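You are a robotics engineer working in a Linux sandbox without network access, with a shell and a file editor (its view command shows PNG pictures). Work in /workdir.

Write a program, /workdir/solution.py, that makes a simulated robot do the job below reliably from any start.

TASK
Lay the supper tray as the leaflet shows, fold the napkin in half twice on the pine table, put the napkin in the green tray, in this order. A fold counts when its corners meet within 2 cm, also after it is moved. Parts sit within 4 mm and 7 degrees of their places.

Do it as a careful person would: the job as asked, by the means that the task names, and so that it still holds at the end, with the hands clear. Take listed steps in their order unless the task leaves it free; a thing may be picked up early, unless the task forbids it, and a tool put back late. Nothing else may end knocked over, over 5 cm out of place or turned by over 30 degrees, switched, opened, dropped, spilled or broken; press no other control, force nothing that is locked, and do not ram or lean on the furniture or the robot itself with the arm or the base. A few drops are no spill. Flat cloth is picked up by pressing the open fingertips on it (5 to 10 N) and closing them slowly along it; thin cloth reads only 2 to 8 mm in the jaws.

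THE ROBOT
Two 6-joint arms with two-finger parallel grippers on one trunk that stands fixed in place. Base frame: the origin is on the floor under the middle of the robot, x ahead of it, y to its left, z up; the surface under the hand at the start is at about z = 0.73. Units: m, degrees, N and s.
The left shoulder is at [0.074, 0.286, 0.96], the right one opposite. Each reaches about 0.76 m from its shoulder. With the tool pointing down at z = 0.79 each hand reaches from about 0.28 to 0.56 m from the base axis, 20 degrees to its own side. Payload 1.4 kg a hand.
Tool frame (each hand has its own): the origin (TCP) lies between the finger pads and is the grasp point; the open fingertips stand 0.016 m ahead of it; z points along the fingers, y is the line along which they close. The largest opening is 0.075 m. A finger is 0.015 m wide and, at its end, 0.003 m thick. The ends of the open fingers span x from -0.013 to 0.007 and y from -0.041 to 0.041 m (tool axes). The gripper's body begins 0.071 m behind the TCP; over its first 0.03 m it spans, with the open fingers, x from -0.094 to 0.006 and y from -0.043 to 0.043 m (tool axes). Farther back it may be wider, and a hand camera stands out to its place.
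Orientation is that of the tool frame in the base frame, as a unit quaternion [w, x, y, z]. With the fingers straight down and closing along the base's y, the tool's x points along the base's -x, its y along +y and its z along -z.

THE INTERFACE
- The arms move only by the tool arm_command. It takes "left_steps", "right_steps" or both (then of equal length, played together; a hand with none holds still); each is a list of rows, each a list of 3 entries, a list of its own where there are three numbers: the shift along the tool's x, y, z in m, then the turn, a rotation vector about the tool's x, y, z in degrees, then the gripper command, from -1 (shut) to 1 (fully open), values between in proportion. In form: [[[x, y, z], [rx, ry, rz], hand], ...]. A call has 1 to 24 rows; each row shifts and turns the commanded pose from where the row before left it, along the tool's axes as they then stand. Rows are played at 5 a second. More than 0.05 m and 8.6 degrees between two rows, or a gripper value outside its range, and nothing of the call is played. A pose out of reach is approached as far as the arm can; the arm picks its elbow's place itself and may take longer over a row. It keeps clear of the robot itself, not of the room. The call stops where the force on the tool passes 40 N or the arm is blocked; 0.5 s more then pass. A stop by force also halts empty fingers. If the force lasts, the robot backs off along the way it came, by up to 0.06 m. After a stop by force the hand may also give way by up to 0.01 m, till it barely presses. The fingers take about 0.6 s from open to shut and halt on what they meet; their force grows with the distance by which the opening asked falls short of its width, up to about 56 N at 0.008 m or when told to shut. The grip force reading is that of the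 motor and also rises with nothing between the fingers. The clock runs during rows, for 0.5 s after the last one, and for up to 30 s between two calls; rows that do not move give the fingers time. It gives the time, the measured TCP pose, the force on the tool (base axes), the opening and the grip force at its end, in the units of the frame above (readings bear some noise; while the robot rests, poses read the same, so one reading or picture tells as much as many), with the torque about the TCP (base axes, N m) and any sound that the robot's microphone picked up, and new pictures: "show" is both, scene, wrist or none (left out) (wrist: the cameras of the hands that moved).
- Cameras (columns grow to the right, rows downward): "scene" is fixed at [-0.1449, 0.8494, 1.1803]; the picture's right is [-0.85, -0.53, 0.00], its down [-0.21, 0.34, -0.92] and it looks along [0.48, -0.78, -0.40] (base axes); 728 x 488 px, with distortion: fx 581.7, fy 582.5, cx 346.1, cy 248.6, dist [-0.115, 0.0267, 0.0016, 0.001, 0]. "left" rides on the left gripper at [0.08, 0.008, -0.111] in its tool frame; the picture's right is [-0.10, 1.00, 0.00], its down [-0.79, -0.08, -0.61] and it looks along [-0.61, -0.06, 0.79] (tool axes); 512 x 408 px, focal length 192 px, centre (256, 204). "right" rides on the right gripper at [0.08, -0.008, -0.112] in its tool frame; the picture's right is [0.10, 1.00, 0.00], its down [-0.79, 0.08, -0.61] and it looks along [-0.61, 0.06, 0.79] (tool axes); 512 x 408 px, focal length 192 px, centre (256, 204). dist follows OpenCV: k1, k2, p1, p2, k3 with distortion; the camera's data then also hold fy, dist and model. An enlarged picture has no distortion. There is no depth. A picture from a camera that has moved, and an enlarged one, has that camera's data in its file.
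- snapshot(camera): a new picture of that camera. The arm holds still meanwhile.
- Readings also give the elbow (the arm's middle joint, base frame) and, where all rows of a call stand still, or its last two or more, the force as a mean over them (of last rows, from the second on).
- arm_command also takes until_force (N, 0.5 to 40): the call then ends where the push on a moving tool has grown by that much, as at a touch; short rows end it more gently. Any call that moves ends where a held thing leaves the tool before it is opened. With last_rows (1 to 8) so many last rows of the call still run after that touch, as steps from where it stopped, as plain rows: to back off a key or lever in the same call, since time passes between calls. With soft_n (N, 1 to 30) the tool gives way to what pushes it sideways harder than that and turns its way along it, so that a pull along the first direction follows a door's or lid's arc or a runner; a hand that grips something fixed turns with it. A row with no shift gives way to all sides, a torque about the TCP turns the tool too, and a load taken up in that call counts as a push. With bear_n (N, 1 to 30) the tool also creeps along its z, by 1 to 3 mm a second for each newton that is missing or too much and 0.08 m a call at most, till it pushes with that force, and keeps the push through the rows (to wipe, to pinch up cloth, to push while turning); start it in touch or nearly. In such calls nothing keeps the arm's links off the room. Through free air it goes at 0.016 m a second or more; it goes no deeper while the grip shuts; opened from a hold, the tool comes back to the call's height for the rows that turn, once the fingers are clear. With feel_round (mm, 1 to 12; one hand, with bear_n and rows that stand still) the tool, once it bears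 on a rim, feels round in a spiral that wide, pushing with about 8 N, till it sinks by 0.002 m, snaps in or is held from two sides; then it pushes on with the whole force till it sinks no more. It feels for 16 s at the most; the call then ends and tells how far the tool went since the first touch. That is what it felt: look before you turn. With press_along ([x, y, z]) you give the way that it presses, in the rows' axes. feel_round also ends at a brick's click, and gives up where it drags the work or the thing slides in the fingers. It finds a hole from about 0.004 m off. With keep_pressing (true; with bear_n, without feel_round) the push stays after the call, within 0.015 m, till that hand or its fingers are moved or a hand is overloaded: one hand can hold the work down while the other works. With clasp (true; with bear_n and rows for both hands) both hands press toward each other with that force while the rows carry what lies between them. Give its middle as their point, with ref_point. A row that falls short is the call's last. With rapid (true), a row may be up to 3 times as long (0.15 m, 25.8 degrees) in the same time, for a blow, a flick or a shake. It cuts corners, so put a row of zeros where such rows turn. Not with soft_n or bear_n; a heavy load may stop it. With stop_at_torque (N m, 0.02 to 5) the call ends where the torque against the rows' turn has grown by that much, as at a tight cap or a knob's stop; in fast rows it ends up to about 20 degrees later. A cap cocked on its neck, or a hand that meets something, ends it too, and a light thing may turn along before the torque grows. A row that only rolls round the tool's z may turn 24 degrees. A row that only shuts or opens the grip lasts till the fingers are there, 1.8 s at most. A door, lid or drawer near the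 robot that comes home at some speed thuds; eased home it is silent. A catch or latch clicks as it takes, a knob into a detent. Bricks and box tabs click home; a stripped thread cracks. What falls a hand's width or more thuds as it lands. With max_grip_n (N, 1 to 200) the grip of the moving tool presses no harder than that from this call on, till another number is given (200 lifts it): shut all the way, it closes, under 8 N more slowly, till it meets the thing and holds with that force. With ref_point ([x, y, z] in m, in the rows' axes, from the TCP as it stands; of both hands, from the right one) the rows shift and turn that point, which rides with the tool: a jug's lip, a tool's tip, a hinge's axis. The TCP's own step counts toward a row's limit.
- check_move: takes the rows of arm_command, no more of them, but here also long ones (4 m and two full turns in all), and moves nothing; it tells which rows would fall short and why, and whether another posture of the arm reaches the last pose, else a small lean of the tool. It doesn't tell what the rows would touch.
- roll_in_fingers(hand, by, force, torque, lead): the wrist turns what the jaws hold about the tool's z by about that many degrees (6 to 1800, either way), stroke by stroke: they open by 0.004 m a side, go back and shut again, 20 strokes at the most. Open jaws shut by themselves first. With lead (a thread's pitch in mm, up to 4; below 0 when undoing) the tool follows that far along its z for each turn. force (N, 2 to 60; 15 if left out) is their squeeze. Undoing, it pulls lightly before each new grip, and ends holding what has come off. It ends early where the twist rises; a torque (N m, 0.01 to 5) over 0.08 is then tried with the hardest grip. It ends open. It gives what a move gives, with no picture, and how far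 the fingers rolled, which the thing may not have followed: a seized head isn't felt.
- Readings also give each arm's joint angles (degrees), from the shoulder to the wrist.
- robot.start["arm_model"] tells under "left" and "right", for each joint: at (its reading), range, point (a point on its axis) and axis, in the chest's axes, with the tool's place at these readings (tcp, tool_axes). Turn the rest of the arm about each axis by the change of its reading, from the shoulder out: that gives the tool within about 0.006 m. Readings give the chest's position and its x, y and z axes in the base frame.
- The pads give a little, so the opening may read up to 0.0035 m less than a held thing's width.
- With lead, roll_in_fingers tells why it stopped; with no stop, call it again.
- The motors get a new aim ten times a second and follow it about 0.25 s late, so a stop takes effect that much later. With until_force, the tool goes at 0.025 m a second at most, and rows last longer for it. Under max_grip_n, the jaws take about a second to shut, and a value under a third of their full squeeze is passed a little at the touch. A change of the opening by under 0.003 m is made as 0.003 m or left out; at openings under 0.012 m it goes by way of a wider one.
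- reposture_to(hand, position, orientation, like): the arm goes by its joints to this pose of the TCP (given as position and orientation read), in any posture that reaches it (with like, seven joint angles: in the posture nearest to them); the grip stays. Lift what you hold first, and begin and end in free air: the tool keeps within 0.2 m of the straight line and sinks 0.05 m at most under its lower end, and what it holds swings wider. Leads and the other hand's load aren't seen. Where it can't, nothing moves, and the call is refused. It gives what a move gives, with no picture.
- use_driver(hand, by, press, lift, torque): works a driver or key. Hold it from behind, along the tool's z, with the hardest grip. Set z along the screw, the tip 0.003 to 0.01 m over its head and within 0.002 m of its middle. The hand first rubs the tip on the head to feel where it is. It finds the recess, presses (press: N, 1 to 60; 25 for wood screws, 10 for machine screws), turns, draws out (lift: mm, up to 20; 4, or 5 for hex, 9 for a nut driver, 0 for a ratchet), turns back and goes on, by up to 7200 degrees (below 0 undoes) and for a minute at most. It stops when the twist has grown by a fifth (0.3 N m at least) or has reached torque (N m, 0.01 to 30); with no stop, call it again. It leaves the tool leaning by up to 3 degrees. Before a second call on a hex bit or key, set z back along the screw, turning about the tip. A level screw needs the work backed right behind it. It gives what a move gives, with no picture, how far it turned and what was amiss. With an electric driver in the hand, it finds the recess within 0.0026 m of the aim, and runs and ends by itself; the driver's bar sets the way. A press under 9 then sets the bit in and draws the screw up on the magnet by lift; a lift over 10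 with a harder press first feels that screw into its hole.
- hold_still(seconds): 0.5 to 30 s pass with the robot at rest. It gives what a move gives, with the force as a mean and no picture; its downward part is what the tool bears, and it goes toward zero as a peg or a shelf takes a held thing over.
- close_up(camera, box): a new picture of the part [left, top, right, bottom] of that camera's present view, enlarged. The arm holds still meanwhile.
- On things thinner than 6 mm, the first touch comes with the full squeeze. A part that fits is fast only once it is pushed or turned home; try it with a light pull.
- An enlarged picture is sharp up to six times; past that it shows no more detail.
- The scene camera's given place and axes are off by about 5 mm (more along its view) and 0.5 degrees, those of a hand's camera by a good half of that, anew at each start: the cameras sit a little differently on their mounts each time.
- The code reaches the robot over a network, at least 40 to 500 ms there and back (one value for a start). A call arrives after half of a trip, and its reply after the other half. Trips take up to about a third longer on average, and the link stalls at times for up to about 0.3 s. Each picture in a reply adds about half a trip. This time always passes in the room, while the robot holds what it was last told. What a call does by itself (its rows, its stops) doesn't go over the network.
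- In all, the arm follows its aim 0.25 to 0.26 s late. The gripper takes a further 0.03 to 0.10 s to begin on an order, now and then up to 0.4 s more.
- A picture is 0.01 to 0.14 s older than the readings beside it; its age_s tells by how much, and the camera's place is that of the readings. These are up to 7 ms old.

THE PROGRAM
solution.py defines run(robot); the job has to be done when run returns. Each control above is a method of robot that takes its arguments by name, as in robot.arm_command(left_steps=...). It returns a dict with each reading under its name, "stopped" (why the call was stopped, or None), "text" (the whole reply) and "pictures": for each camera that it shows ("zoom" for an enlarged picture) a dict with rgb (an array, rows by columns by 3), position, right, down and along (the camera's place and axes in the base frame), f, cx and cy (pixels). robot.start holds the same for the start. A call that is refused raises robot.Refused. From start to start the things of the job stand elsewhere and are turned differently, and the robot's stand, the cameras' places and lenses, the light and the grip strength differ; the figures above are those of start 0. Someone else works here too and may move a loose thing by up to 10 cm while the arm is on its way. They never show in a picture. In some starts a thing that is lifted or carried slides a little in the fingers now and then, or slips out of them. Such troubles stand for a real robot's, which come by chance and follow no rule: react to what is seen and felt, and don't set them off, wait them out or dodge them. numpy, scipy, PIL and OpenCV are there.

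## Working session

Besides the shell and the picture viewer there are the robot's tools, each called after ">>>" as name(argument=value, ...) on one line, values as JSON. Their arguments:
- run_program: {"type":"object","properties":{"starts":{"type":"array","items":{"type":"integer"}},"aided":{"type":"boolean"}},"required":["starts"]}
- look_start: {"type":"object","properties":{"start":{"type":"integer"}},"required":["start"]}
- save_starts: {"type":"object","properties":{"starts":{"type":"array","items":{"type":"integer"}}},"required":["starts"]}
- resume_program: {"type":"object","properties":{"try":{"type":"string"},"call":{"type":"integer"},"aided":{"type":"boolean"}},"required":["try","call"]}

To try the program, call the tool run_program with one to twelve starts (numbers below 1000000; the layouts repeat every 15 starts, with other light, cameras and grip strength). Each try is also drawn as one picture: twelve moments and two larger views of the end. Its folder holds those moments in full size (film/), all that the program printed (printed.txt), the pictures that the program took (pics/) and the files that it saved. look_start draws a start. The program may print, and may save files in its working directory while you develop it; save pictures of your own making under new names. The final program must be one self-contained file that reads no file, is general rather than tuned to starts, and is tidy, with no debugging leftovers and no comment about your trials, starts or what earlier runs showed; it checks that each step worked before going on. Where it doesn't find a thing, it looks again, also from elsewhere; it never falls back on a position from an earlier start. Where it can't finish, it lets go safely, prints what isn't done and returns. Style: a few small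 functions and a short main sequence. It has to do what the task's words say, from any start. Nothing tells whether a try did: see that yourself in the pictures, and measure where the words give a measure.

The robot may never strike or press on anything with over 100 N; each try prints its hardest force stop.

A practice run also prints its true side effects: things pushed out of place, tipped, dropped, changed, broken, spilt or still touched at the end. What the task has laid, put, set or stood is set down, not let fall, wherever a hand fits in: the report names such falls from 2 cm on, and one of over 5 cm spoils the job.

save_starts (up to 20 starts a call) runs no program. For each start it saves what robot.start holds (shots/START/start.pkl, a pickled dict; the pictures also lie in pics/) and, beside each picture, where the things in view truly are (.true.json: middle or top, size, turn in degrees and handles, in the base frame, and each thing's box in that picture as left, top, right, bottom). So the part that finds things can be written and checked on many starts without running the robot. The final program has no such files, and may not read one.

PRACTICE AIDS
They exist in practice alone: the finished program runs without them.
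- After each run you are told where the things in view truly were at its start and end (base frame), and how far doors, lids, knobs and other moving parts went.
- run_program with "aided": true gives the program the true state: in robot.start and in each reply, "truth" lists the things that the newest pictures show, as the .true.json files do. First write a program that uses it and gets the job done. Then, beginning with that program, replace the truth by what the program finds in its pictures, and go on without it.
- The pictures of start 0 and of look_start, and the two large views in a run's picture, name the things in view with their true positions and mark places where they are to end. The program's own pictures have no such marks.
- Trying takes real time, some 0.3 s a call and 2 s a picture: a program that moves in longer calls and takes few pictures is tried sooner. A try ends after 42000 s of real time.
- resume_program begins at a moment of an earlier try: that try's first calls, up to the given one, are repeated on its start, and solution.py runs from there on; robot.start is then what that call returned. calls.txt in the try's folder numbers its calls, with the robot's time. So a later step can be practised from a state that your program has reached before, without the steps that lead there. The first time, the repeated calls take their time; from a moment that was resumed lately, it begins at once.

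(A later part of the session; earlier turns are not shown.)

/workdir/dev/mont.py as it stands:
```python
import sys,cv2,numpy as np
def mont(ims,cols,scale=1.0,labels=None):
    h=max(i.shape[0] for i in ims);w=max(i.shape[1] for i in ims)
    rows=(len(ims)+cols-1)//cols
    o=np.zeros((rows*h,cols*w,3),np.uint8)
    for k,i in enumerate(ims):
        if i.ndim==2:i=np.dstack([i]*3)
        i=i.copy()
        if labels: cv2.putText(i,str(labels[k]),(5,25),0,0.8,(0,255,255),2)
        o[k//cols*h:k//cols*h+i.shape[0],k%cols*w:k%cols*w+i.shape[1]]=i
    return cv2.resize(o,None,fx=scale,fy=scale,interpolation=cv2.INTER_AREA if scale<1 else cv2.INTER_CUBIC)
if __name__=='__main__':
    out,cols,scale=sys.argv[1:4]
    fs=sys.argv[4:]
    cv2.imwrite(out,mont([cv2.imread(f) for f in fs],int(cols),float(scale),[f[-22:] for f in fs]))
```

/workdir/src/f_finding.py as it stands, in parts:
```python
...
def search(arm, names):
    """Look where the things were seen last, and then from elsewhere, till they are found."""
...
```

```bash
cd /workdir; cat src/a_base.py src/d_moving.py; cat dev/head.py
```

```text
"""Lay the supper tray, fold the napkin twice and put it in the green tray.

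The arms' readings are several degrees off, so each picture of a known thing
also refines a model of each arm's errors. All poses are 4 x 4 matrices in the
base frame, and are true poses unless they are called readings.
"""
import functools
import itertools
from collections import namedtuple

import cv2
import numpy as np
from scipy import ndimage, signal
from scipy.spatial.transform import Rotation

TABLE = 0.73
HANDS = ("left", "right")
WIDE = 0.075    # largest opening of the jaws
TIP = 0.016     # how far the fingertips stand ahead of the TCP
STRETCHED = np.radians(25)    # with less bend in its elbow an arm no longer follows well
AHEAD, LEFT, UP = np.eye(3)


class Failed(Exception):
    """A step of the job could not be done."""


# ---------------------------------------------------------------- geometry

def unit(v):
    return v / np.maximum(np.linalg.norm(v, axis=-1, keepdims=True), 1e-12)


def turn(rotvec):
    return cv2.Rodrigues(np.array(rotvec, float))[0]


def turn_of(rotation):
    return Rotation.from_matrix(rotation).as_rotvec()


def pose(position=(0, 0, 0), rotation=np.eye(3)):
    result = np.eye(4)
    result[:3, :3], result[:3, 3] = rotation, position
    return result


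def flat_pose(x, y, z=TABLE, yaw=0.0):
    return pose((x, y, z), turn(UP * np.radians(yaw)))


def yaw_of(direction):
    return np.degrees(np.arctan2(direction[1], direction[0]))


def level(frame):
    return flat_pose(*frame[:3, 3], yaw_of(frame[:3, 0]))


def lean_of(frame):
    return np.degrees(np.arccos(np.clip(frame[2, 2], -1, 1)))


def apply(frame, points):
    return np.asarray(points) @ frame[:3, :3].T + frame[:3, 3]


def shifted(frame, by):
    return pose(frame[:3, 3] + by, frame[:3, :3])


def difference(a, b):
    """The shift and the turn, in base axes, that lead from pose a to pose b."""
    return np.r_[b[:3, 3] - a[:3, 3], turn_of(b[:3, :3] @ a[:3, :3].T)]


def advanced(frame, by):
    return pose(frame[:3, 3] + by[:3], turn(by[3:]) @ frame[:3, :3])


def pointing(yaw, tilt=0.0, roll=0.0):
    """Tool axes with the fingers leaning from straight down: by tilt toward yaw, by roll to the left of it."""
    return Rotation.from_euler("ZXY", [yaw, roll, 180 - tilt], degrees=True).as_matrix()


def tips_at(point, rotation):
    return pose(point - TIP * rotation[:, 2], rotation)


def finger_at(point, rotation, side, opening):
    """The tool's pose when the tip of the finger on that side is at the point."""
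    return tips_at(point - rotation[:, 1] * np.sign(rotation[:, 1] @ side) * opening / 2, rotation)


def leaned(rotation, toward, degrees):
    return turn(np.cross(toward, UP) * np.radians(degrees)) @ rotation


def circle(radius, count=48):
    angles = np.linspace(0, 2 * np.pi, count, endpoint=False)
    return radius * np.c_[np.cos(angles), np.sin(angles), np.zeros(count)]


class Chain:
    """Kinematics of one arm; joint angles are in radians."""

    def __init__(self, model, chest):
        self.used = [j for j, axis in enumerate(model["axis"]) if any(axis)]
        self.axes = unit(np.array(model["axis"])[self.used])
        self.points = np.array(model["point"])[self.used] + chest
        self.home = np.radians(model["at"])[self.used]
        self.limits = np.radians(model["range"])[self.used]
        self.tool = pose(model["tcp"] + chest, turn(turn_of(np.transpose(model["tool_axes"]))))

    def forward(self, joints):
        """The tool's pose and its Jacobian."""
        frame, axes, points = np.eye(4), [], []
        for axis, point, angle in zip(self.axes, self.points, joints - self.home):
            axes.append(frame[:3, :3] @ axis)
            points.append(apply(frame, point))
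            rotation = turn(axis * angle)
            frame = frame @ pose(point - rotation @ point, rotation)
        frame = frame @ self.tool
        return frame, np.c_[np.cross(axes, frame[:3, 3] - points), axes].T

    def inverse(self, target, joints):
        """Joint angles that come nearest to the target, and the distance left over."""
        for _ in range(25):
            frame, jacobian = self.forward(joints)
            error = difference(frame, target)
            if np.abs(error).max() < 2e-5:
                break
            step = jacobian.T @ np.linalg.solve(jacobian @ jacobian.T + 1e-5 * np.eye(6), error)
            joints = joints + step * min(1.0, 0.5 / np.abs(step).max())
            joints[2] = max(joints[2], STRETCHED - 0.15)
        return joints, np.linalg.norm(error)


class Estimate:
    """A Kalman filter over named groups of unknowns."""

    def __init__(self):
        self.mean, self.cov, self.slots = np.zeros(0), np.zeros((0, 0)), {}

    def reset(self, name, mean, sigma):
        if name not in self.slots:
            self.slots[name] = len(self.mean) + np.arange(len(sigma))
            self.mean = np.pad(self.mean, (0, len(sigma)))
            self.cov = np.pad(self.cov, (0, len(sigma)))
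        self.fade(name, 0.0, sigma)
        self.mean[self.slots[name]] = mean

    def fade(self, name, kept, sigma):
        """Keep only a share of a group, and add new uncertainty to it."""
        slot = self.slots[name]
        self.mean[slot] *= kept
        self.cov[slot] *= kept
        self.cov[:, slot] *= kept
        self.cov[slot, slot] += np.square(sigma)

    def get(self, name, mean=None):
        return (self.mean if mean is None else mean)[self.slots[name]]

    def put(self, name, frame, sigma):
        self.reset(name, np.r_[frame[:3, 3], turn_of(frame[:3, :3])], sigma)

    def where(self, name, mean=None):
        values = self.get(name, mean)
        return pose(values[:3], turn(values[3:]))

    def solve(self, residuals, names, mean, outlier):
        """A robust Gauss-Newton step from mean; the result is not yet taken over."""
        errors = residuals(mean)
        jacobian = np.zeros((len(errors), len(mean)))
        for i in np.concatenate([self.slots[name] for name in names]):
            nudged = mean.copy()
            nudged[i] += 1e-6
            jacobian[:, i] = (residuals(nudged) - errors) / 1e-6
        prior, step = np.linalg.inv(self.cov), np.zeros(len(mean))
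        for scale in outlier * np.array([4, 2, 1, 1, 1]):
            weighted = jacobian.T / (1 + ((errors + jacobian @ step) / scale) ** 2) ** 2
            cov = np.linalg.inv(prior + weighted @ jacobian)
            step = cov @ (prior @ (self.mean - mean) - weighted @ errors)
        return mean + step, (cov + cov.T) / 2

    def update(self, residuals, names, outlier):
        self.mean, self.cov = self.solve(residuals, names, self.mean, outlier)


# ---------------------------------------------------------------- moving

PLAY = np.radians(0.45)    # how far a joint at rest may lag behind its command


def row(begin, end, opening):
    step = np.linalg.inv(begin) @ end
    return [step[:3, 3].tolist(), np.degrees(turn_of(step[:3, :3])).tolist(),
            float(np.clip(2 * opening / WIDE - 1, -1, 1))]


def allowed(arm, path, opening):
    """Whether the arm can pass through these poses, with a little to spare toward the robot's body."""
    if min(map(arm.room, path)) < 1:
        return False
    readings = [arm.aim] + [arm.reading_for(shifted(target, (-0.005, 0, 0))) for target in path]
    steps = [row(a, b, opening) for a, b in zip(readings, readings[1:])]
    return "fall short" not in arm.robot.check_move(**{arm.hand + "_steps": steps})["text"]


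def play(rows, **options):
    """Send each arm's rows of (reading, opening); the reply to the last call."""
    for first in range(0, max(map(len, rows.values())), 24):
        steps = {}
        for arm, own in rows.items():
            for reading, arm.asked in own[first:first + 24]:
                reading = arm.drawn_in(reading)
                steps.setdefault(arm.hand + "_steps", []).append(row(arm.aim, reading, arm.asked))
                arm.aim = reading
        reply = arm.robot.arm_command(**steps, **options)
        reply["stopped"] = reply["stopped"] or next((key for key in reply if "out of reach" in key), None)
        for arm in rows:
            arm.read(reply)
            jacobian = arm.chain.forward(arm.joints)[1]
            lag = np.clip(np.linalg.pinv(jacobian) @ difference(arm.reading, arm.aim), -PLAY, PLAY)
            if reply["stopped"]:
                arm.aim, arm.load = arm.reading, 0.0
            elif not arm.load:
                arm.aim = advanced(arm.reading, jacobian @ lag)
        if reply["stopped"]:
            break
    return reply


def move(paths, step=0.03, opening=None, **options):
    """Lead each arm through its poses, the arms in step with each other; the opening is for the last leg."""
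    rows, stations = {arm: [(arm.aim, None)] for arm in paths}, list(zip(*paths.values()))
    for targets in stations:
        if min(arm.room(target) for arm, target in zip(paths, targets)) < 0:
            raise Failed("a pose is out of reach")
        legs = {arm: (rows[arm][-1][0], difference(rows[arm][-1][0], arm.reading_for(target)))
                for arm, target in zip(paths, targets)}
        count = 1 + int(max(max(np.linalg.norm(way[:3]) / step, np.linalg.norm(way[3:]) / 0.14)
                            for _, way in legs.values()))
        for arm, (begin, way) in legs.items():
            jaws = opening if opening is not None and targets is stations[-1] else arm.asked
            rows[arm] += [(advanced(begin, way * (i + 1) / count), jaws) for i in range(count)]
    reply = play({arm: own[1:] for arm, own in rows.items()}, **options)
    if reply["stopped"] and "until_force" not in options:
        raise Failed(f"a move was stopped: {reply['stopped']}")
    return reply


def grip(arms, opening, count=1, **options):
    return play({arm: [(arm.aim, value) for value in np.linspace(arm.asked, opening, count + 1)[1:]]
                 for arm in arms}, **options)


def holding(arm):
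    return arm.asked < 0.001 < arm.opening


def steer(targets):
    """A short move, reckoned from where the hands have got to, which makes up for the joints' friction."""
    errors = {arm: difference(arm.tool(), target) for arm, target in targets.items()}
    count = 1 + int(max(np.linalg.norm(error * [1, 1, 1, 0.1, 0.1, 0.1]) for error in errors.values()) / 0.007)
    reply = play({arm: [(advanced(arm.aim, error * (i + 1) / count), arm.asked) for i in range(count)]
                  for arm, error in errors.items()})
    TRACE("steer", *[np.round(difference(t, a.tool())[:3] * 1e3, 1) for a, t in targets.items()])  # DEV
    if reply["stopped"]:
        raise Failed(f"a move was stopped: {reply['stopped']}")


def glance(arm, around=None):
    """A new picture from this hand: all of its view, or enlarged to just hold the points."""
    if around is None:
        return View(arm, arm.robot.snapshot(camera=arm.hand)["pictures"][arm.hand])
    lens = arm.robot.start["pictures"][arm.hand]
    size = np.array(lens["rgb"].shape[1::-1])
    local = apply(np.linalg.inv(arm.tool() @ arm.camera_in_tool()), around)
    pixels = lens["f"] * local[:, :2] / np.maximum(local[:, 2:], 1e-3) + [lens["cx"], lens["cy"]]
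    low = np.clip(pixels.min(axis=0), 0, size - 64)
    box = np.r_[low, np.clip(pixels.max(axis=0), low + 64, size)]
    return View(arm, arm.robot.close_up(camera=arm.hand, box=[int(v) for v in box])["pictures"]["zoom"])




# ================================================================ dev harness
import sys, pickle, time, traceback, base64, zlib
np.set_printoptions(linewidth=200, suppress=True, precision=4)
A = np.array
class Rec:
    def __init__(s, robot):
        s.r = robot; s.start = robot.start; s.Refused = robot.Refused; s.log = [('start', {}, robot.start, None)]; s.last = dict(robot.start); s.arms = []; s.T = {}; s.note(robot.start); s.extra = {}
    def note(s, r):
        st = [t for t in r.get('truth') or [] if t['name'] == 'long chopstick']
        if st: s.T['sticks'] = st
        for t in r.get('truth') or []: s.T[t['name']] = t
    def state(s):
        if not s.arms: return None
        e = s.arms[0].estimate
        return pickle.dumps((e.__dict__, [{k: v for k, v in a.__dict__.items() if k not in ('robot', 'estimate', 'chain')} for a in s.arms], s.extra))
    def __getattr__(s, n):
        def f(**k):
            st = s.state()
            r = getattr(s.r, n)(**k); s.last.update(r); s.note(r)
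            q = dict(r); q['pictures'] = {c: {**p, 'rgb': cv2.imencode('.png', p['rgb'])[1].ravel()} for c, p in (r.get('pictures') or {}).items()}
            s.log.append((n, k, q, st))
            o = {a: b for a, b in k.items() if not a.endswith('_steps')}
            if 't' in r and n != 'snapshot':
                print('#%d t=%.1f' % (len(s.log) - 1, r['t']), o or '', r.get('stopped') or '', *['%s%d %s F%s o=%.1f g=%.0f' % (h[0], len(k[h + '_steps']), np.round(r[h + '_position'], 3), r[h + '_force'], r[h + '_opening'] * 1e3, r[h + '_grip_force']) for h in HANDS if h + '_steps' in k])
            elif n == 'check_move': 'fall short' in r['text'] and print('#%d' % (len(s.log) - 1), r['text'][:110])
            else: print('#%d' % (len(s.log) - 1), n, o)
            return r
        return f
REC = [None]
def TRACE(kind, *a):
    if kind == 'fit':
        view, name, mean, points, pixels, found, matched, res = a
        d = difference(view.arm.tool(), view.arm.tool(mean=mean)); e = view.arm.estimate
        print('   fit', view.arm.hand[0], name, len(found), int(found.sum()), int(matched), round(float(np.median(abs(res))), 2), 'arm', np.round(d[:3] * 1e3, 1), np.round(np.degrees(d[3:]), 1), 'at', np.round(e.get(name, mean)[:3], 4), np.round(np.degrees(e.get(name, mean)[3:]), 1))
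    elif kind == 'arms': REC[0].arms = a[0]
    elif kind == 'picture': a[0].robot.snapshot(camera=a[0].hand); TRACE('error', *a)
    elif kind == 'error':
        arm, n = a; e = arm.estimate; T = REC[0].T
        if 'supper tray' not in T: return
        tr = T['supper tray']; W = np.linalg.inv(flat_pose(*tr['centre'][:2], TABLE, tr['yaw'] + 90)); L = np.linalg.inv(e.where('tray')) @ e.where(n)
        h = VESSELS[n].height / 2 if n in VESSELS else 0; c = apply(L, [0, 0, h])
        t = T[n] if n in VESSELS else min(T['sticks'], key=lambda t: np.linalg.norm(apply(W, t['centre']) - c))
        print('   ERR', n, 'est-true', np.round((c - apply(W, t['centre'])) * 1e3, 1), 'true-place', np.round((apply(W, t['centre']) - PLACES[n] - UP * h) * 1e3, 1), 'tilt', round(lean_of(L), 1), t.get('tilt'), 'yaw', round(yaw_of(L[:3, 0]), 1), t.get('yaw'))
    elif kind == 'drift': print('   drift', a[0], *['%s%s' % ((d[:3] * 1e3).round(1), np.degrees(d[3:]).round(1)) for d in (difference(g, m.tool()) for m, g in a[1].items())])
    elif kind == 'tips': a[0].robot.close_up(camera=a[0].hand, box=[126, 70, 386, 278])
    elif kind == 'napkin':
        t = REC[0].T.get('napkin')
        if t: print('  napkin', a[0], t['own_corners'], t['top_z'], t['lies_open'])
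    elif kind == 'corners':
        t = REC[0].T.get('napkin'); print('   corners', (a[0][:, :2] * 1e3).round().astype(int).tolist(), *[(np.array(x) * 1).tolist() for x in a[1:]])
        if t: print('  napkin seen', t['own_corners'], t['top_z'], t['lies_open'])
    elif kind == 'scene': scene_zoom(*a)
    elif kind == 'truth':
        for n in a:
            t = REC[0].T.get(n)
            for t in (t if isinstance(t, list) else [t] if t else []): print('   TRUTH', n, {k: v for k, v in t.items() if k not in ('name', 'box', 'size', 'corners')})
    else: print('  ', kind, *a)
def scene_zoom(p, w):
    r = REC[0]; c = r.start['pictures']['scene']; d = A(p) - c['position']
    x, y = d @ c['right'] / (d @ c['along']), d @ c['down'] / (d @ c['along']); s = 1 + c['dist'][0] * (x * x + y * y)
    u = A([c['f'] * x * s + c['cx'], c['f'] * y * s + c['cy']]); h = w * c['f'] / np.linalg.norm(d); H, W = c['rgb'].shape[:2]
    try: r.close_up(camera='scene', box=[int(max(0, u[0] - h)), int(max(0, u[1] - h * .67)), int(min(W, u[0] + h)), int(min(H, u[1] + h * .67))])
    except r.Refused as e: print(e)
def resume(rec):
    now = rec.start; k = min(BLOBS, key=lambda k: np.linalg.norm(np.r_[now['left_position'], now['right_position']] - BLOBS[k][0]))
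    start, state, T = pickle.loads(zlib.decompress(base64.b64decode(BLOBS[k][1]))); rec.start = start; rec.T = {**T, **rec.T}; rec.log[0] = ('start', {}, {**start, 'truth': list(T.values())}, None)
    e, arms_state, rec.extra = pickle.loads(state); est = Estimate(); arms = [Arm(rec, h, est) for h in HANDS]; est.__dict__.update(e)
    for a, d in zip(arms, arms_state): a.__dict__.update(d); a.aim = a.reading; a.load = 0; a.asked = a.opening * (a.opening > .009)
    rec.arms = arms
    return arms, k
_run = globals().get('run')
def run(robot):
    sys.stdout = open('out.txt', 'w', buffering=1)
    rec = REC[0] = Rec(robot); t0 = time.time(); c0 = time.process_time()
    try: (globals().get('main') or _run)(rec)
    except Exception: traceback.print_exc(file=sys.stdout)
    finally: pickle.dump(rec.log, open('log.pkl', 'wb')); print('wall', time.time() - t0, 'cpu', time.process_time() - c0)
```

```bash
cd /workdir; cat > dev/nap.py <<'E'
import sys,re,glob,ast,numpy as np
run=sys.argv[1]; only=sys.argv[2:]
for d in sorted(glob.glob(f'/workdir/runs/{run}_start*'),key=lambda s:int(s.split('start')[-1])):
    s=d.split('start')[-1]
    if only and s not in only: continue
    print('==',s,'layout',int(s)%15); call=0
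    for l in open(d+'/out.txt'):
        m=re.match(r'#(\d+)',l)
        if m: call=int(m[1])
        m=re.match(r'  napkin (\w+) (\[\[.*\]\]) (\S+) (\S+)',l)
        if m and m[1]!='seen':
            c=np.array(ast.literal_eval(m[2]))*1e3
            if m[1] in('gathered','pinched'): print('  #%d %-8s sides'%(call,m[1]),np.linalg.norm(c[1]-c[2]).round(),np.linalg.norm(c[0]-c[3]).round(),'top',m[3])
            elif m[1] in('FOLD1','scooped'): print('  #%d %-8s'%(call,m[1]),'c2-c1',(c[2]-c[1]).round().astype(int),'c3-c0',(c[3]-c[0]).round().astype(int),'top',m[3])
            else: print('  #%d %-8s'%(call,m[1]),'c0',c[0].round().astype(int),*['c%d%s'%(i,(c[i]-c[0]).round().astype(int)) for i in(1,2,3)],'max',int(max(np.linalg.norm(a-b) for a in c for b in c)),'top',m[3])
        elif re.search(r'HELD|Trying|Failed:|NOTE (end|edge|right)',l): print('     ',l.strip()[:120])
E
python3 dev/nap.py 030 106 108 112 114 118 132
```

```text
== 106 layout 1
      Trying the first chopstick again: the first chopstick is no longer there
      <run_path>.Failed: the first chopstick is not in its place
  #460 gathered sides 287.0 287.0 top 0.746
      HELD [1.8, 1.8] [6.0, 8.1]
  #462 pinched  sides 288.0 281.0 top 0.747
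  #467 FOLD1    c2-c1 [-2  4  0] c3-c0 [-4  7 -1] top 0.744
      NOTE end 3
      HELD [2.2] [10.9]
  #478 scooped  c2-c1 [ 1  2 -1] c3-c0 [-7  2 -1] top 0.755
      NOTE right end 14
  #481 down     c0 [ 562 -284  732] c1[-31  97  21] c2[-27  92   3] c3[-8  3 -1] max 103 top 0.764
  #484 swept    c0 [ 567 -287  732] c1[-11   0   1] c2[-14   9   4] c3[-8  2 -1] max 17 top 0.758
  #485 FOLD2    c0 [ 567 -287  732] c1[-11   0   1] c2[-14   9   4] c3[-8  2 -1] max 17 top 0.758
      NOTE edge -1
      HELD 2.2
  #493 held     c0 [ 566 -293  732] c1[-11   1   1] c2[-9 22  2] c3[-8  3 -1] max 23 top 0.764
  #496 carried  c0 [344  38 732] c1[-11  -1   1] c2[-13  22   1] c3[-7  0 -1] max 25 top 0.828
  #498 carried  c0 [333  98 732] c1[-11   4   1] c2[-2 25  1] c3[-7  1 -1] max 25 top 0.821
  #500 carried  c0 [348 152 746] c1[-9  4  3] c2[-1 22 21] c3[-7  5 -9] max 35 top 0.812
  #502 carried  c0 [358 210 736] c1[-9  5  1] c2[ 0 27  2] c3[-9 -1  0] max 29 top 0.796
  #504 carried  c0 [359 214 736] c1[-9  5  1] c2[ 0 27  2] c3[-10  -1   0] max 29 top 0.779
  #508 TRAY     c0 [359 214 736] c1[-9  5  1] c2[ 0 27  2] c3[-10  -1   0] max 29 top 0.766
== 108 layout 3
      Trying the second chopstick again: the second chopstick is no longer there
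      Trying the second chopstick again: the second chopstick is no longer there
  #279 gathered sides 289.0 290.0 top 0.746
      HELD [1.8, 1.8] [5.7, 4.9]
  #282 pinched  sides 287.0 280.0 top 0.748
  #287 FOLD1    c2-c1 [-4  7 -1] c3-c0 [-7  9 -1] top 0.744
      NOTE end 2
      HELD [2.4] [7.9]
  #298 scooped  c2-c1 [-13   3   0] c3-c0 [-6  7 -1] top 0.757
      NOTE right end 13
  #301 down     c0 [ 557 -293  732] c1[-24  96  28] c2[-38  93  16] c3[-6  8 -1] max 102 top 0.782
  #304 swept    c0 [ 558 -294  731] c1[-5  4  2] c2[-19   9   3] c3[-6  9  0] max 21 top 0.752
  #305 FOLD2    c0 [ 558 -294  731] c1[-5  4  2] c2[-19   9   3] c3[-6  9  0] max 21 top 0.752
      NOTE edge 1
      HELD 8.1
  #313 held     c0 [ 555 -305  731] c1[-6  4  2] c2[-15  16   3] c3[-6  9  0] max 22 top 0.771
  #316 carried  c0 [456  63 731] c1[-8  3  2] c2[-18  20   3] c3[-9  7  0] max 27 top 0.836
  #318 carried  c0 [436 126 731] c1[-7  4  1] c2[-8 29  3] c3[-7  8  0] max 30 top 0.83
  #320 carried  c0 [439 197 731] c1[-7 -6 11] c2[-7 14 37] c3[-7  6  2] max 40 top 0.819
  #322 carried  c0 [437 237 736] c1[-7  5  1] c2[-4 33  3] c3[-5 10  0] max 33 top 0.804
  #324 carried  c0 [437 240 736] c1[-6  5  1] c2[-4 33  3] c3[-5 11  0] max 33 top 0.787
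  #328 TRAY     c0 [437 240 736] c1[-7  4  1] c2[-3 33  3] c3[-5 11  0] max 33 top 0.762
== 112 layout 7
  #196 gathered sides 289.0 289.0 top 0.746
      HELD [1.9, 1.9] [5.3, 7.8]
  #198 pinched  sides 288.0 283.0 top 0.747
  #203 FOLD1    c2-c1 [-4  5  0] c3-c0 [-4 12  0] top 0.743
      NOTE end 2
      HELD [1.9] [7.9]
  #213 scooped  c2-c1 [-2  0  0] c3-c0 [-6  7  0] top 0.757
      Trying again: the fingers do not hold the two layers neatly
  #215 FOLD1    c2-c1 [-5 -1  0] c3-c0 [-6  7  0] top 0.744
      NOTE end -3
      HELD [1.9] [10.1]
  #226 scooped  c2-c1 [ 2  2 -1] c3-c0 [-7  3 -1] top 0.761
      Trying again: the fingers do not hold the two layers neatly
  #228 FOLD1    c2-c1 [-3  1  0] c3-c0 [-7  3 -1] top 0.749
      NOTE end 0
      HELD [1.9] [11.0]
  #238 scooped  c2-c1 [ 0  0 -5] c3-c0 [-10  -1   0] top 0.765
      Trying again: the fingers do not hold the two layers neatly
  #240 FOLD1    c2-c1 [-3 -2 -1] c3-c0 [-10  -1   0] top 0.753
      NOTE end -4
      HELD [2.2] [7.9]
  #251 scooped  c2-c1 [ 4  0 -8] c3-c0 [-13  -3   0] top 0.765
      NOTE right end 11
  #254 down     c0 [ 654 -221  731] c1[-23  70  30] c2[-27  79  22] c3[-13  -2   0] max 86 top 0.793
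  #257 swept    c0 [ 654 -221  731] c1[-13  -3   2] c2[-17  10   9] c3[-13  -2   0] max 21 top 0.766
  #258 FOLD2    c0 [ 654 -221  731] c1[-13  -3   2] c2[-17  10   9] c3[-13  -2   0] max 21 top 0.766
      NOTE edge -4
      HELD 2.5
  #266 held     c0 [ 653 -228  731] c1[-12  -2   2] c2[-11  18   3] c3[-13  -3   0] max 21 top 0.766
  #269 carried  c0 [562  24 731] c1[-12   3   1] c2[-11  24   3] c3[-13  -3   0] max 27 top 0.821
  #271 carried  c0 [559 114 731] c1[-12   3   1] c2[-11  24   3] c3[-13  -2   0] max 26 top 0.818
  #273 carried  c0 [564 173 749] c1[-11   4   4] c2[-8 24 17] c3[-13   7 -15] max 36 top 0.807
  #275 carried  c0 [564 236 736] c1[-12   3   2] c2[-9 25  2] c3[-12  -6   0] max 31 top 0.796
  #277 carried  c0 [565 242 736] c1[-12   4   2] c2[-10  26   2] c3[-12  -5   0] max 31 top 0.78
  #281 TRAY     c0 [565 242 736] c1[-12   3   2] c2[-10  25   2] c3[-12  -5   0] max 30 top 0.765
== 114 layout 9
  #199 gathered sides 288.0 294.0 top 0.746
      HELD [1.9, 1.8] [5.5, 8.3]
  #201 pinched  sides 286.0 281.0 top 0.748
      Trying again: the ridge is not in the napkin's middle
  #224 gathered sides 282.0 287.0 top 0.746
      HELD [1.8, 1.8] [9.5, 6.8]
  #227 pinched  sides 287.0 279.0 top 0.75
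  #232 FOLD1    c2-c1 [-2  7  0] c3-c0 [-4  8 -1] top 0.745
      NOTE end 1
      HELD [2.6] [8.1]
  #243 scooped  c2-c1 [-10   2   0] c3-c0 [-4  5 -1] top 0.749
      NOTE right end 10
  #246 down     c0 [ 651 -251  732] c1[-24  84  28] c2[-39  86   2] c3[-5  6 -1] max 94 top 0.773
  #249 swept    c0 [ 651 -251  732] c1[-11   1   1] c2[-18   7   2] c3[-5  6 -1] max 19 top 0.771
  #250 FOLD2    c0 [ 651 -251  732] c1[-11   1   1] c2[-18   7   2] c3[-5  6 -1] max 19 top 0.771
      NOTE edge -1
      HELD 7.9
  #258 held     c0 [ 650 -261  732] c1[-13   1   1] c2[-17  15   2] c3[-4  6 -1] max 22 top 0.771
  #261 carried  c0 [538  16 732] c1[-14   2   1] c2[-16  21   2] c3[-5  6 -1] max 26 top 0.821
  #263 carried  c0 [522  91 732] c1[-14   4   1] c2[-11  26   2] c3[-4  7 -1] max 28 top 0.813
  #265 carried  c0 [518 150 731] c1[-13   5   3] c2[-6 19 28] c3[-4  5  0] max 34 top 0.804
  #267 carried  c0 [517 205 737] c1[-13   5   1] c2[-5 30  1] c3[-4  5 -1] max 30 top 0.789
  #269 carried  c0 [516 209 737] c1[-13   5   1] c2[-4 30  1] c3[-3  5 -1] max 30 top 0.775
  #273 TRAY     c0 [516 209 737] c1[-13   5   1] c2[-4 30  1] c3[-3  5 -1] max 30 top 0.774
== 118 layout 13
      <run_path>.Failed: the first chopstick was not found
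  #141 gathered sides 289.0 290.0 top 0.746
      HELD [1.8, 1.8] [7.2, 6.8]
  #144 pinched  sides 287.0 281.0 top 0.747
  #149 FOLD1    c2-c1 [-5  4  0] c3-c0 [-8  7  0] top 0.744
      NOTE end -1
      HELD [2.5] [11.5]
  #160 scooped  c2-c1 [-5 -1  0] c3-c0 [-11   1   0] top 0.756
      NOTE right end 14
  #163 down     c0 [ 562 -282  732] c1[-21  96  18] c2[-25  92  12] c3[-11   2  -1] max 99 top 0.77
  #166 swept    c0 [ 562 -282  731] c1[-1  3  2] c2[-5 15  3] c3[-11   2   0] max 16 top 0.758
  #167 FOLD2    c0 [ 562 -282  731] c1[-1  3  2] c2[-5 15  3] c3[-11   2   0] max 16 top 0.758
      NOTE edge 1
      HELD 2.2
  #175 held     c0 [ 557 -295  732] c1[-2  5  1] c2[ 2 28  2] c3[-11   3  -1] max 28 top 0.761
  #178 carried  c0 [445  60 731] c1[-4  5  1] c2[-9 28  2] c3[-10  -3   0] max 31 top 0.817
  #180 carried  c0 [432 129 731] c1[-3  5  1] c2[-3 28  2] c3[-11  -1   0] max 30 top 0.813
  #182 carried  c0 [436 190 752] c1[-2  4  6] c2[-1 27 14] c3[-10  11 -20] max 38 top 0.804
  #184 carried  c0 [438 250 736] c1[-4  5  1] c2[-3 29  3] c3[-11  -6   0] max 36 top 0.79
  #186 carried  c0 [438 255 736] c1[-4  6  1] c2[-2 29  3] c3[-12  -6   0] max 36 top 0.776
  #190 TRAY     c0 [438 255 736] c1[-4  5  1] c2[-2 28  3] c3[-12  -6   0] max 35 top 0.763
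== 132 layout 12
      Trying the first chopstick again: the first chopstick can't be reached
      Trying the first chopstick again: the first chopstick can't be reached
      Trying the first chopstick again: the first chopstick can't be reached
      Trying the first chopstick again: the first chopstick can't be reached
      Trying the first chopstick again: the first chopstick can't be reached
      Trying the first chopstick again: the first chopstick can't be reached
      <run_path>.Failed: the first chopstick is not in its place
  #495 gathered sides 287.0 291.0 top 0.746
      HELD [1.8, 1.8] [4.8, 6.4]
  #498 pinched  sides 286.0 282.0 top 0.746
  #503 FOLD1    c2-c1 [-2  4  0] c3-c0 [-7  7  0] top 0.745
      NOTE end 1
      HELD [2.5] [10.7]
  #514 scooped  c2-c1 [-6  0  0] c3-c0 [-10   3  -1] top 0.754
      NOTE right end 11
  #517 down     c0 [ 564 -287  732] c1[-30  92  28] c2[-42  93  10] c3[-10   4  -1] max 102 top 0.766
  #520 swept    c0 [ 564 -287  731] c1[-16   0   2] c2[-19  14   3] c3[-10   4   0] max 23 top 0.764
  #521 FOLD2    c0 [ 564 -287  731] c1[-16   0   2] c2[-19  14   3] c3[-10   4   0] max 23 top 0.764
      NOTE edge 3
      HELD 2.3
  #529 held     c0 [ 562 -293  731] c1[-16   3   2] c2[-14  25   3] c3[-10   5   0] max 28 top 0.765
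  #532 carried  c0 [574 -48 731] c1[-16  -2   2] c2[-22  20   3] c3[-10   1   0] max 29 top 0.818
  #534 carried  c0 [550  43 731] c1[-16  -4   2] c2[-24  18   3] c3[-10   0   0] max 30 top 0.811
  #536 carried  c0 [534 109 748] c1[-15  -5   3] c2[-21  16  21] c3[-12   3 -14] max 38 top 0.803
  #538 carried  c0 [513 162 736] c1[-18  -6   2] c2[-24  18   3] c3[-9 -6  0] max 30 top 0.789
  #540 carried  c0 [512 167 736] c1[-18  -5   2] c2[-24  18   2] c3[-9 -6  0] max 30 top 0.778
  #544 TRAY     c0 [512 167 736] c1[-18  -5   2] c2[-23  18   3] c3[-9 -6  0] max 29 top 0.767
```

```bash
cd /workdir/dev; sed -n '/^#149 /,$p' ../runs/030_start118/out.txt | grep -E '^#|drift' | cut -c1-150; cat show2.py
```

```text
#149 t=214.0 {'show': 'wrist'}  l11 [0.274 0.165 1.03 ] F[0.8, 0.1, 1.5] o=75.0 g=0 r11 [ 0.27  -0.129  1.028] F[-1.3, -2.3, -1.2] o=75.0 g=0
#150 t=215.8   l2 [0.303 0.202 1.023] F[-0.8, 0.1, 0.3] o=75.0 g=0
#151 t=219.5 {'show': 'wrist'}  r13 [0.482 0.021 0.799] F[0.3, 0.0, 0.2] o=52.0 g=0
#152 t=220.8 {'max_grip_n': 200}  r2 [0.482 0.019 0.771] F[-0.6, 0.4, 0.3] o=52.0 g=0
#153 t=222.7   r6 [0.48  0.019 0.75 ] F[1.8, 1.7, 9.2] o=51.9 g=0
   drift press [-0.8  0.2  4.5][ 0.4  0.5 -0. ]
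#154 close_up {'camera': 'right', 'box': [126, 70, 386, 278]}
#155 t=225.5   r7 [0.48  0.011 0.75 ] F[-1.5, 0.2, 7.4] o=22.3 g=0
   drift ease [0.1 1.9 0.2][ 0.4 -0.   0. ]
#156 t=227.0   r4 [0.48  0.008 0.753] F[0.7, 0.5, -0.2] o=22.3 g=0
#157 close_up {'camera': 'right', 'box': [126, 70, 386, 278]}
#158 t=228.0   r1 [0.48  0.007 0.754] F[-0.7, -1.6, 0.1] o=22.3 g=0
#159 t=230.1   r4 [0.481 0.008 0.76 ] F[-0.6, -0.1, 0.6] o=2.5 g=56
#160 close_up {'camera': 'right', 'box': [126, 70, 386, 278]}
#161 t=235.5 {'show': 'wrist'}  r22 [ 0.473 -0.207  0.792] F[2.7, 0.9, -0.4] o=2.4 g=56
#162 close_up {'camera': 'scene', 'box': [228, 182, 349, 263]}
#163 t=237.3 {'show': 'wrist'}  r4 [ 0.476 -0.227  0.77 ] F[0.3, 0.0, -0.1] o=2.5 g=56
#164 t=238.4   r2 [ 0.475 -0.229  0.762] F[0.1, -0.3, 0.8] o=16.5 g=0
#165 t=242.1 {'show': 'wrist'}  r15 [ 0.472 -0.242  0.84 ] F[-0.7, -0.2, -1.3] o=16.5 g=0
#166 close_up {'camera': 'scene', 'box': [228, 182, 349, 263]}
#167 t=244.7 {'show': 'wrist'}  l8 [0.275 0.164 1.028] F[0.6, 0.0, -0.4] o=75.0 g=0 r8 [ 0.269 -0.129  1.028] F[-0.2, -0.9, -1.2] o=75.0 g=0
#168 t=247.8   r9 [ 0.325 -0.354  0.928] F[-0.7, 0.4, -0.1] o=75.0 g=0
#169 t=251.9 {'show': 'wrist'}  l15 [ 0.501 -0.124  0.814] F[-0.8, 0.4, 0.2] o=40.0 g=0
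#170 t=253.2 {'max_grip_n': 200}  l2 [ 0.501 -0.126  0.787] F[0.6, 0.3, -0.1] o=40.0 g=0
#171 t=255.0   l6 [ 0.497 -0.126  0.76 ] F[1.5, -0.1, 3.6] o=39.8 g=0
   drift press [0.1 1.  0.5][0.1 0.2 0.1]
#172 t=256.9   l6 [ 0.497 -0.158  0.763] F[-4.0, 3.7, 1.7] o=40.0 g=0
   drift under [ 1.8 -2.   1.4][ 0.  -0.4  0.1]
#173 close_up {'camera': 'left', 'box': [126, 70, 386, 278]}
#174 t=259.0   l6 [ 0.499 -0.15   0.759] F[3.2, -3.4, 1.3] o=2.2 g=56
   drift shut [ 2.7 -8.7 10.9][-2.5 -0.8 -0.4]
#175 close_up {'camera': 'left', 'box': [126, 70, 386, 278]}
#176 t=260.6   l4 [ 0.496 -0.128  0.781] F[-4.1, 1.8, 0.2] o=2.2 g=56
#177 t=265.5   l21 [0.351 0.156 0.809] F[2.5, -0.9, -0.6] o=2.2 g=56
#178 close_up {'camera': 'scene', 'box': [251, 199, 438, 324]}
#179 t=267.8   l7 [0.35  0.258 0.802] F[-0.2, -0.5, 0.6] o=2.2 g=57
#180 close_up {'camera': 'scene', 'box': [242, 225, 445, 360]}
#181 t=269.7   l5 [0.35  0.328 0.792] F[0.0, 0.1, 0.6] o=2.2 g=56
#182 close_up {'camera': 'scene', 'box': [235, 248, 449, 392]}
#183 t=271.6   l5 [0.35  0.393 0.78 ] F[-1.7, -1.4, 0.0] o=2.2 g=56
#184 close_up {'camera': 'scene', 'box': [229, 277, 454, 428]}
#185 t=272.7   l1 [0.352 0.399 0.766] F[-1.2, 0.2, 0.5] o=2.2 g=56
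#186 close_up {'camera': 'scene', 'box': [229, 288, 453, 438]}
#187 t=274.0   l2 [0.352 0.4   0.766] F[0.6, 0.7, -0.7] o=16.1 g=0
#188 t=276.1   l7 [0.354 0.41  0.872] F[1.9, 2.2, -0.7] o=16.1 g=0
#189 t=278.4 {'show': 'wrist'}  l8 [0.273 0.165 1.029] F[-1.2, 1.0, -0.5] o=74.8 g=0 r8 [ 0.27 -0.13  1.03] F[-0.5, -1.2, -1.0] o=75.0 g=0
#190 close_up {'camera': 'scene', 'box': [251, 301, 433, 423]}
import sys,pickle,cv2
from mont import mont
# show2.py cols scale run:i,j,a-b[cam] ...
ims=[];lab=[]
for a in sys.argv[3:]:
    run,idx=a.split(':'); log=pickle.load(open('/workdir/runs/'+run.replace('_','_start')+'/log.pkl','rb'))
    for t in idx.split(','):
        cam=t[-1] if t[-1].isalpha() else ''; t=t.rstrip('lrs'); lo,hi=(t.split('-')*2)[:2]
        for i in range(int(lo),min(int(hi)+1,len(log))):
            for c,p in (log[i][2].get('pictures') or {}).items():
                c=log[i][1].get('camera',c)
                if cam and c[0]!=cam: continue
                im=p['rgb']; im=(cv2.imdecode(im,1) if im.ndim==1 else im)[...,::-1]
                f=min(512/im.shape[1],408/im.shape[0])
                if f<1: im=cv2.resize(im,None,fx=f,fy=f,interpolation=cv2.INTER_AREA)
                ims.append(im);lab.append(f'{run.split("_")[1]}:{i}{c[0]}')
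cv2.imwrite('/workdir/dev/m1.jpg',mont(ims,int(sys.argv[1]),float(sys.argv[2]),lab))
```

```bash
cd /workdir/dev; python3 show2.py 4 0.8 030_118:162,163,165,166,169,173,175,178,182,184,186,190
```

```text
(no output)
```

View /workdir/dev/m1.jpg

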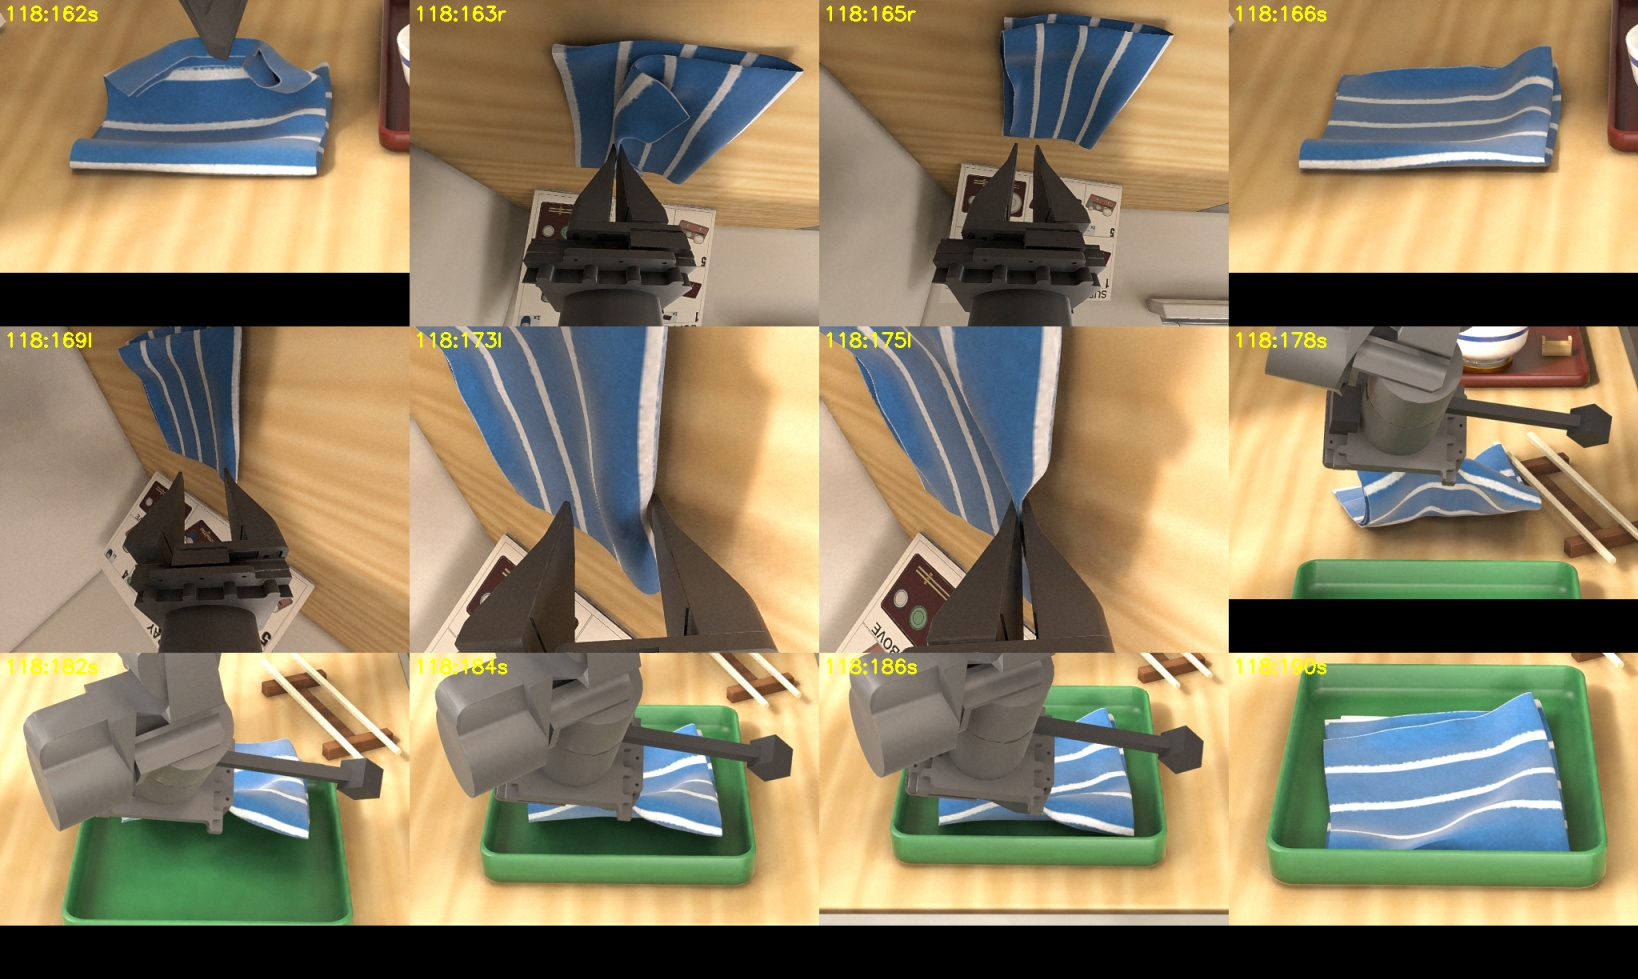

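```bash
cd /workdir/dev; python3 show2.py 4 0.8 030_108:304,311,313,328 030_114:249,256,258,273 030_106:484,491,493,508
```

```text
(no output)
```

View /workdir/dev/m1.jpg

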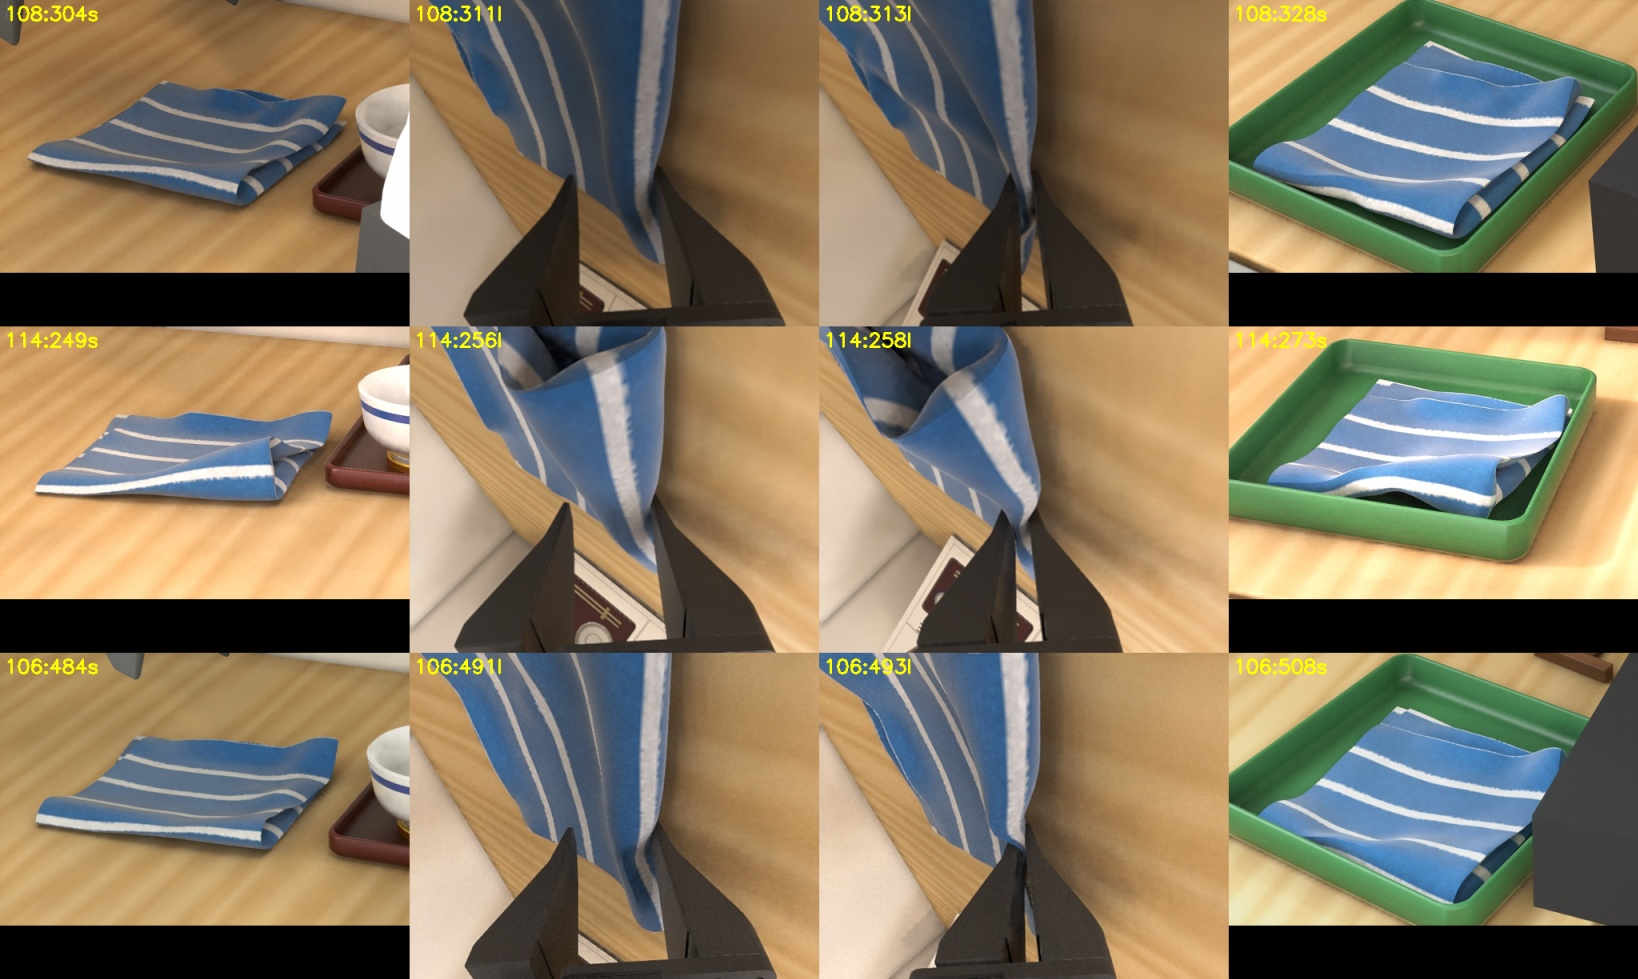

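```bash
cd /workdir/dev; for s in 106 107 108 110 112 114 118 119 132; do echo $s $(grep -E '^   side|ridge is' ../runs/030_start$s/out.txt | sed 's/   side //; s/Trying again: the//' | tr '\n' '|'); done; grep -nE "close_up \{'camera': 'right', 'box': \[126" ../runs/030_start119/out.txt ../runs/030_start112/out.txt | cut -c1-50 | awk -F'#' '{printf "%s ", $2}' | sed 's/close_up[^ ]*//g; s/ {[^ ]*//g'
```

```text
106 left -164 160|right -158 164|left -146 144|right -144 140|
107 left -162 154|right -156 164|left 11 141|right -151 140| ridge is not in the napkin's middle|
108 left -163 157|right -155 161|left -145 143|right -142 139|
110 left -159 156|right -161 160|left -143 136|right -144 135| ridge is not in the napkin's middle|left -153 149|left -154 148|left -153 149|
112 left -165 155|right -160 160|left -146 142|right -144 138|
114 left -159 161|right -159 162|left 9 141|right -145 138| ridge is not in the napkin's middle|left -161 155|right -157 163|left -145 141|right -143 139|
118 left -161 156|right -160 161|left -146 143|right -143 141|
119 left -155 157|right -156 164|left -145 143|right -146 138|
132 left -156 160|right -158 162|left -142 141|right -144 139|
282  285  288  295  298  301  308  311  313  320  323  325  208  211  213  220  223  226  233  236  238  245  248  251  
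```

```bash
cd /workdir/dev; python3 show2.py 6 0.6 030_119:282,285,288,295,298,301 030_112:208,211,213,245,248,251 030_118:154,157,160 030_114:238,241,243 030_108:293,296,298 030_106:472,475,478
```

```text
(no output)
```

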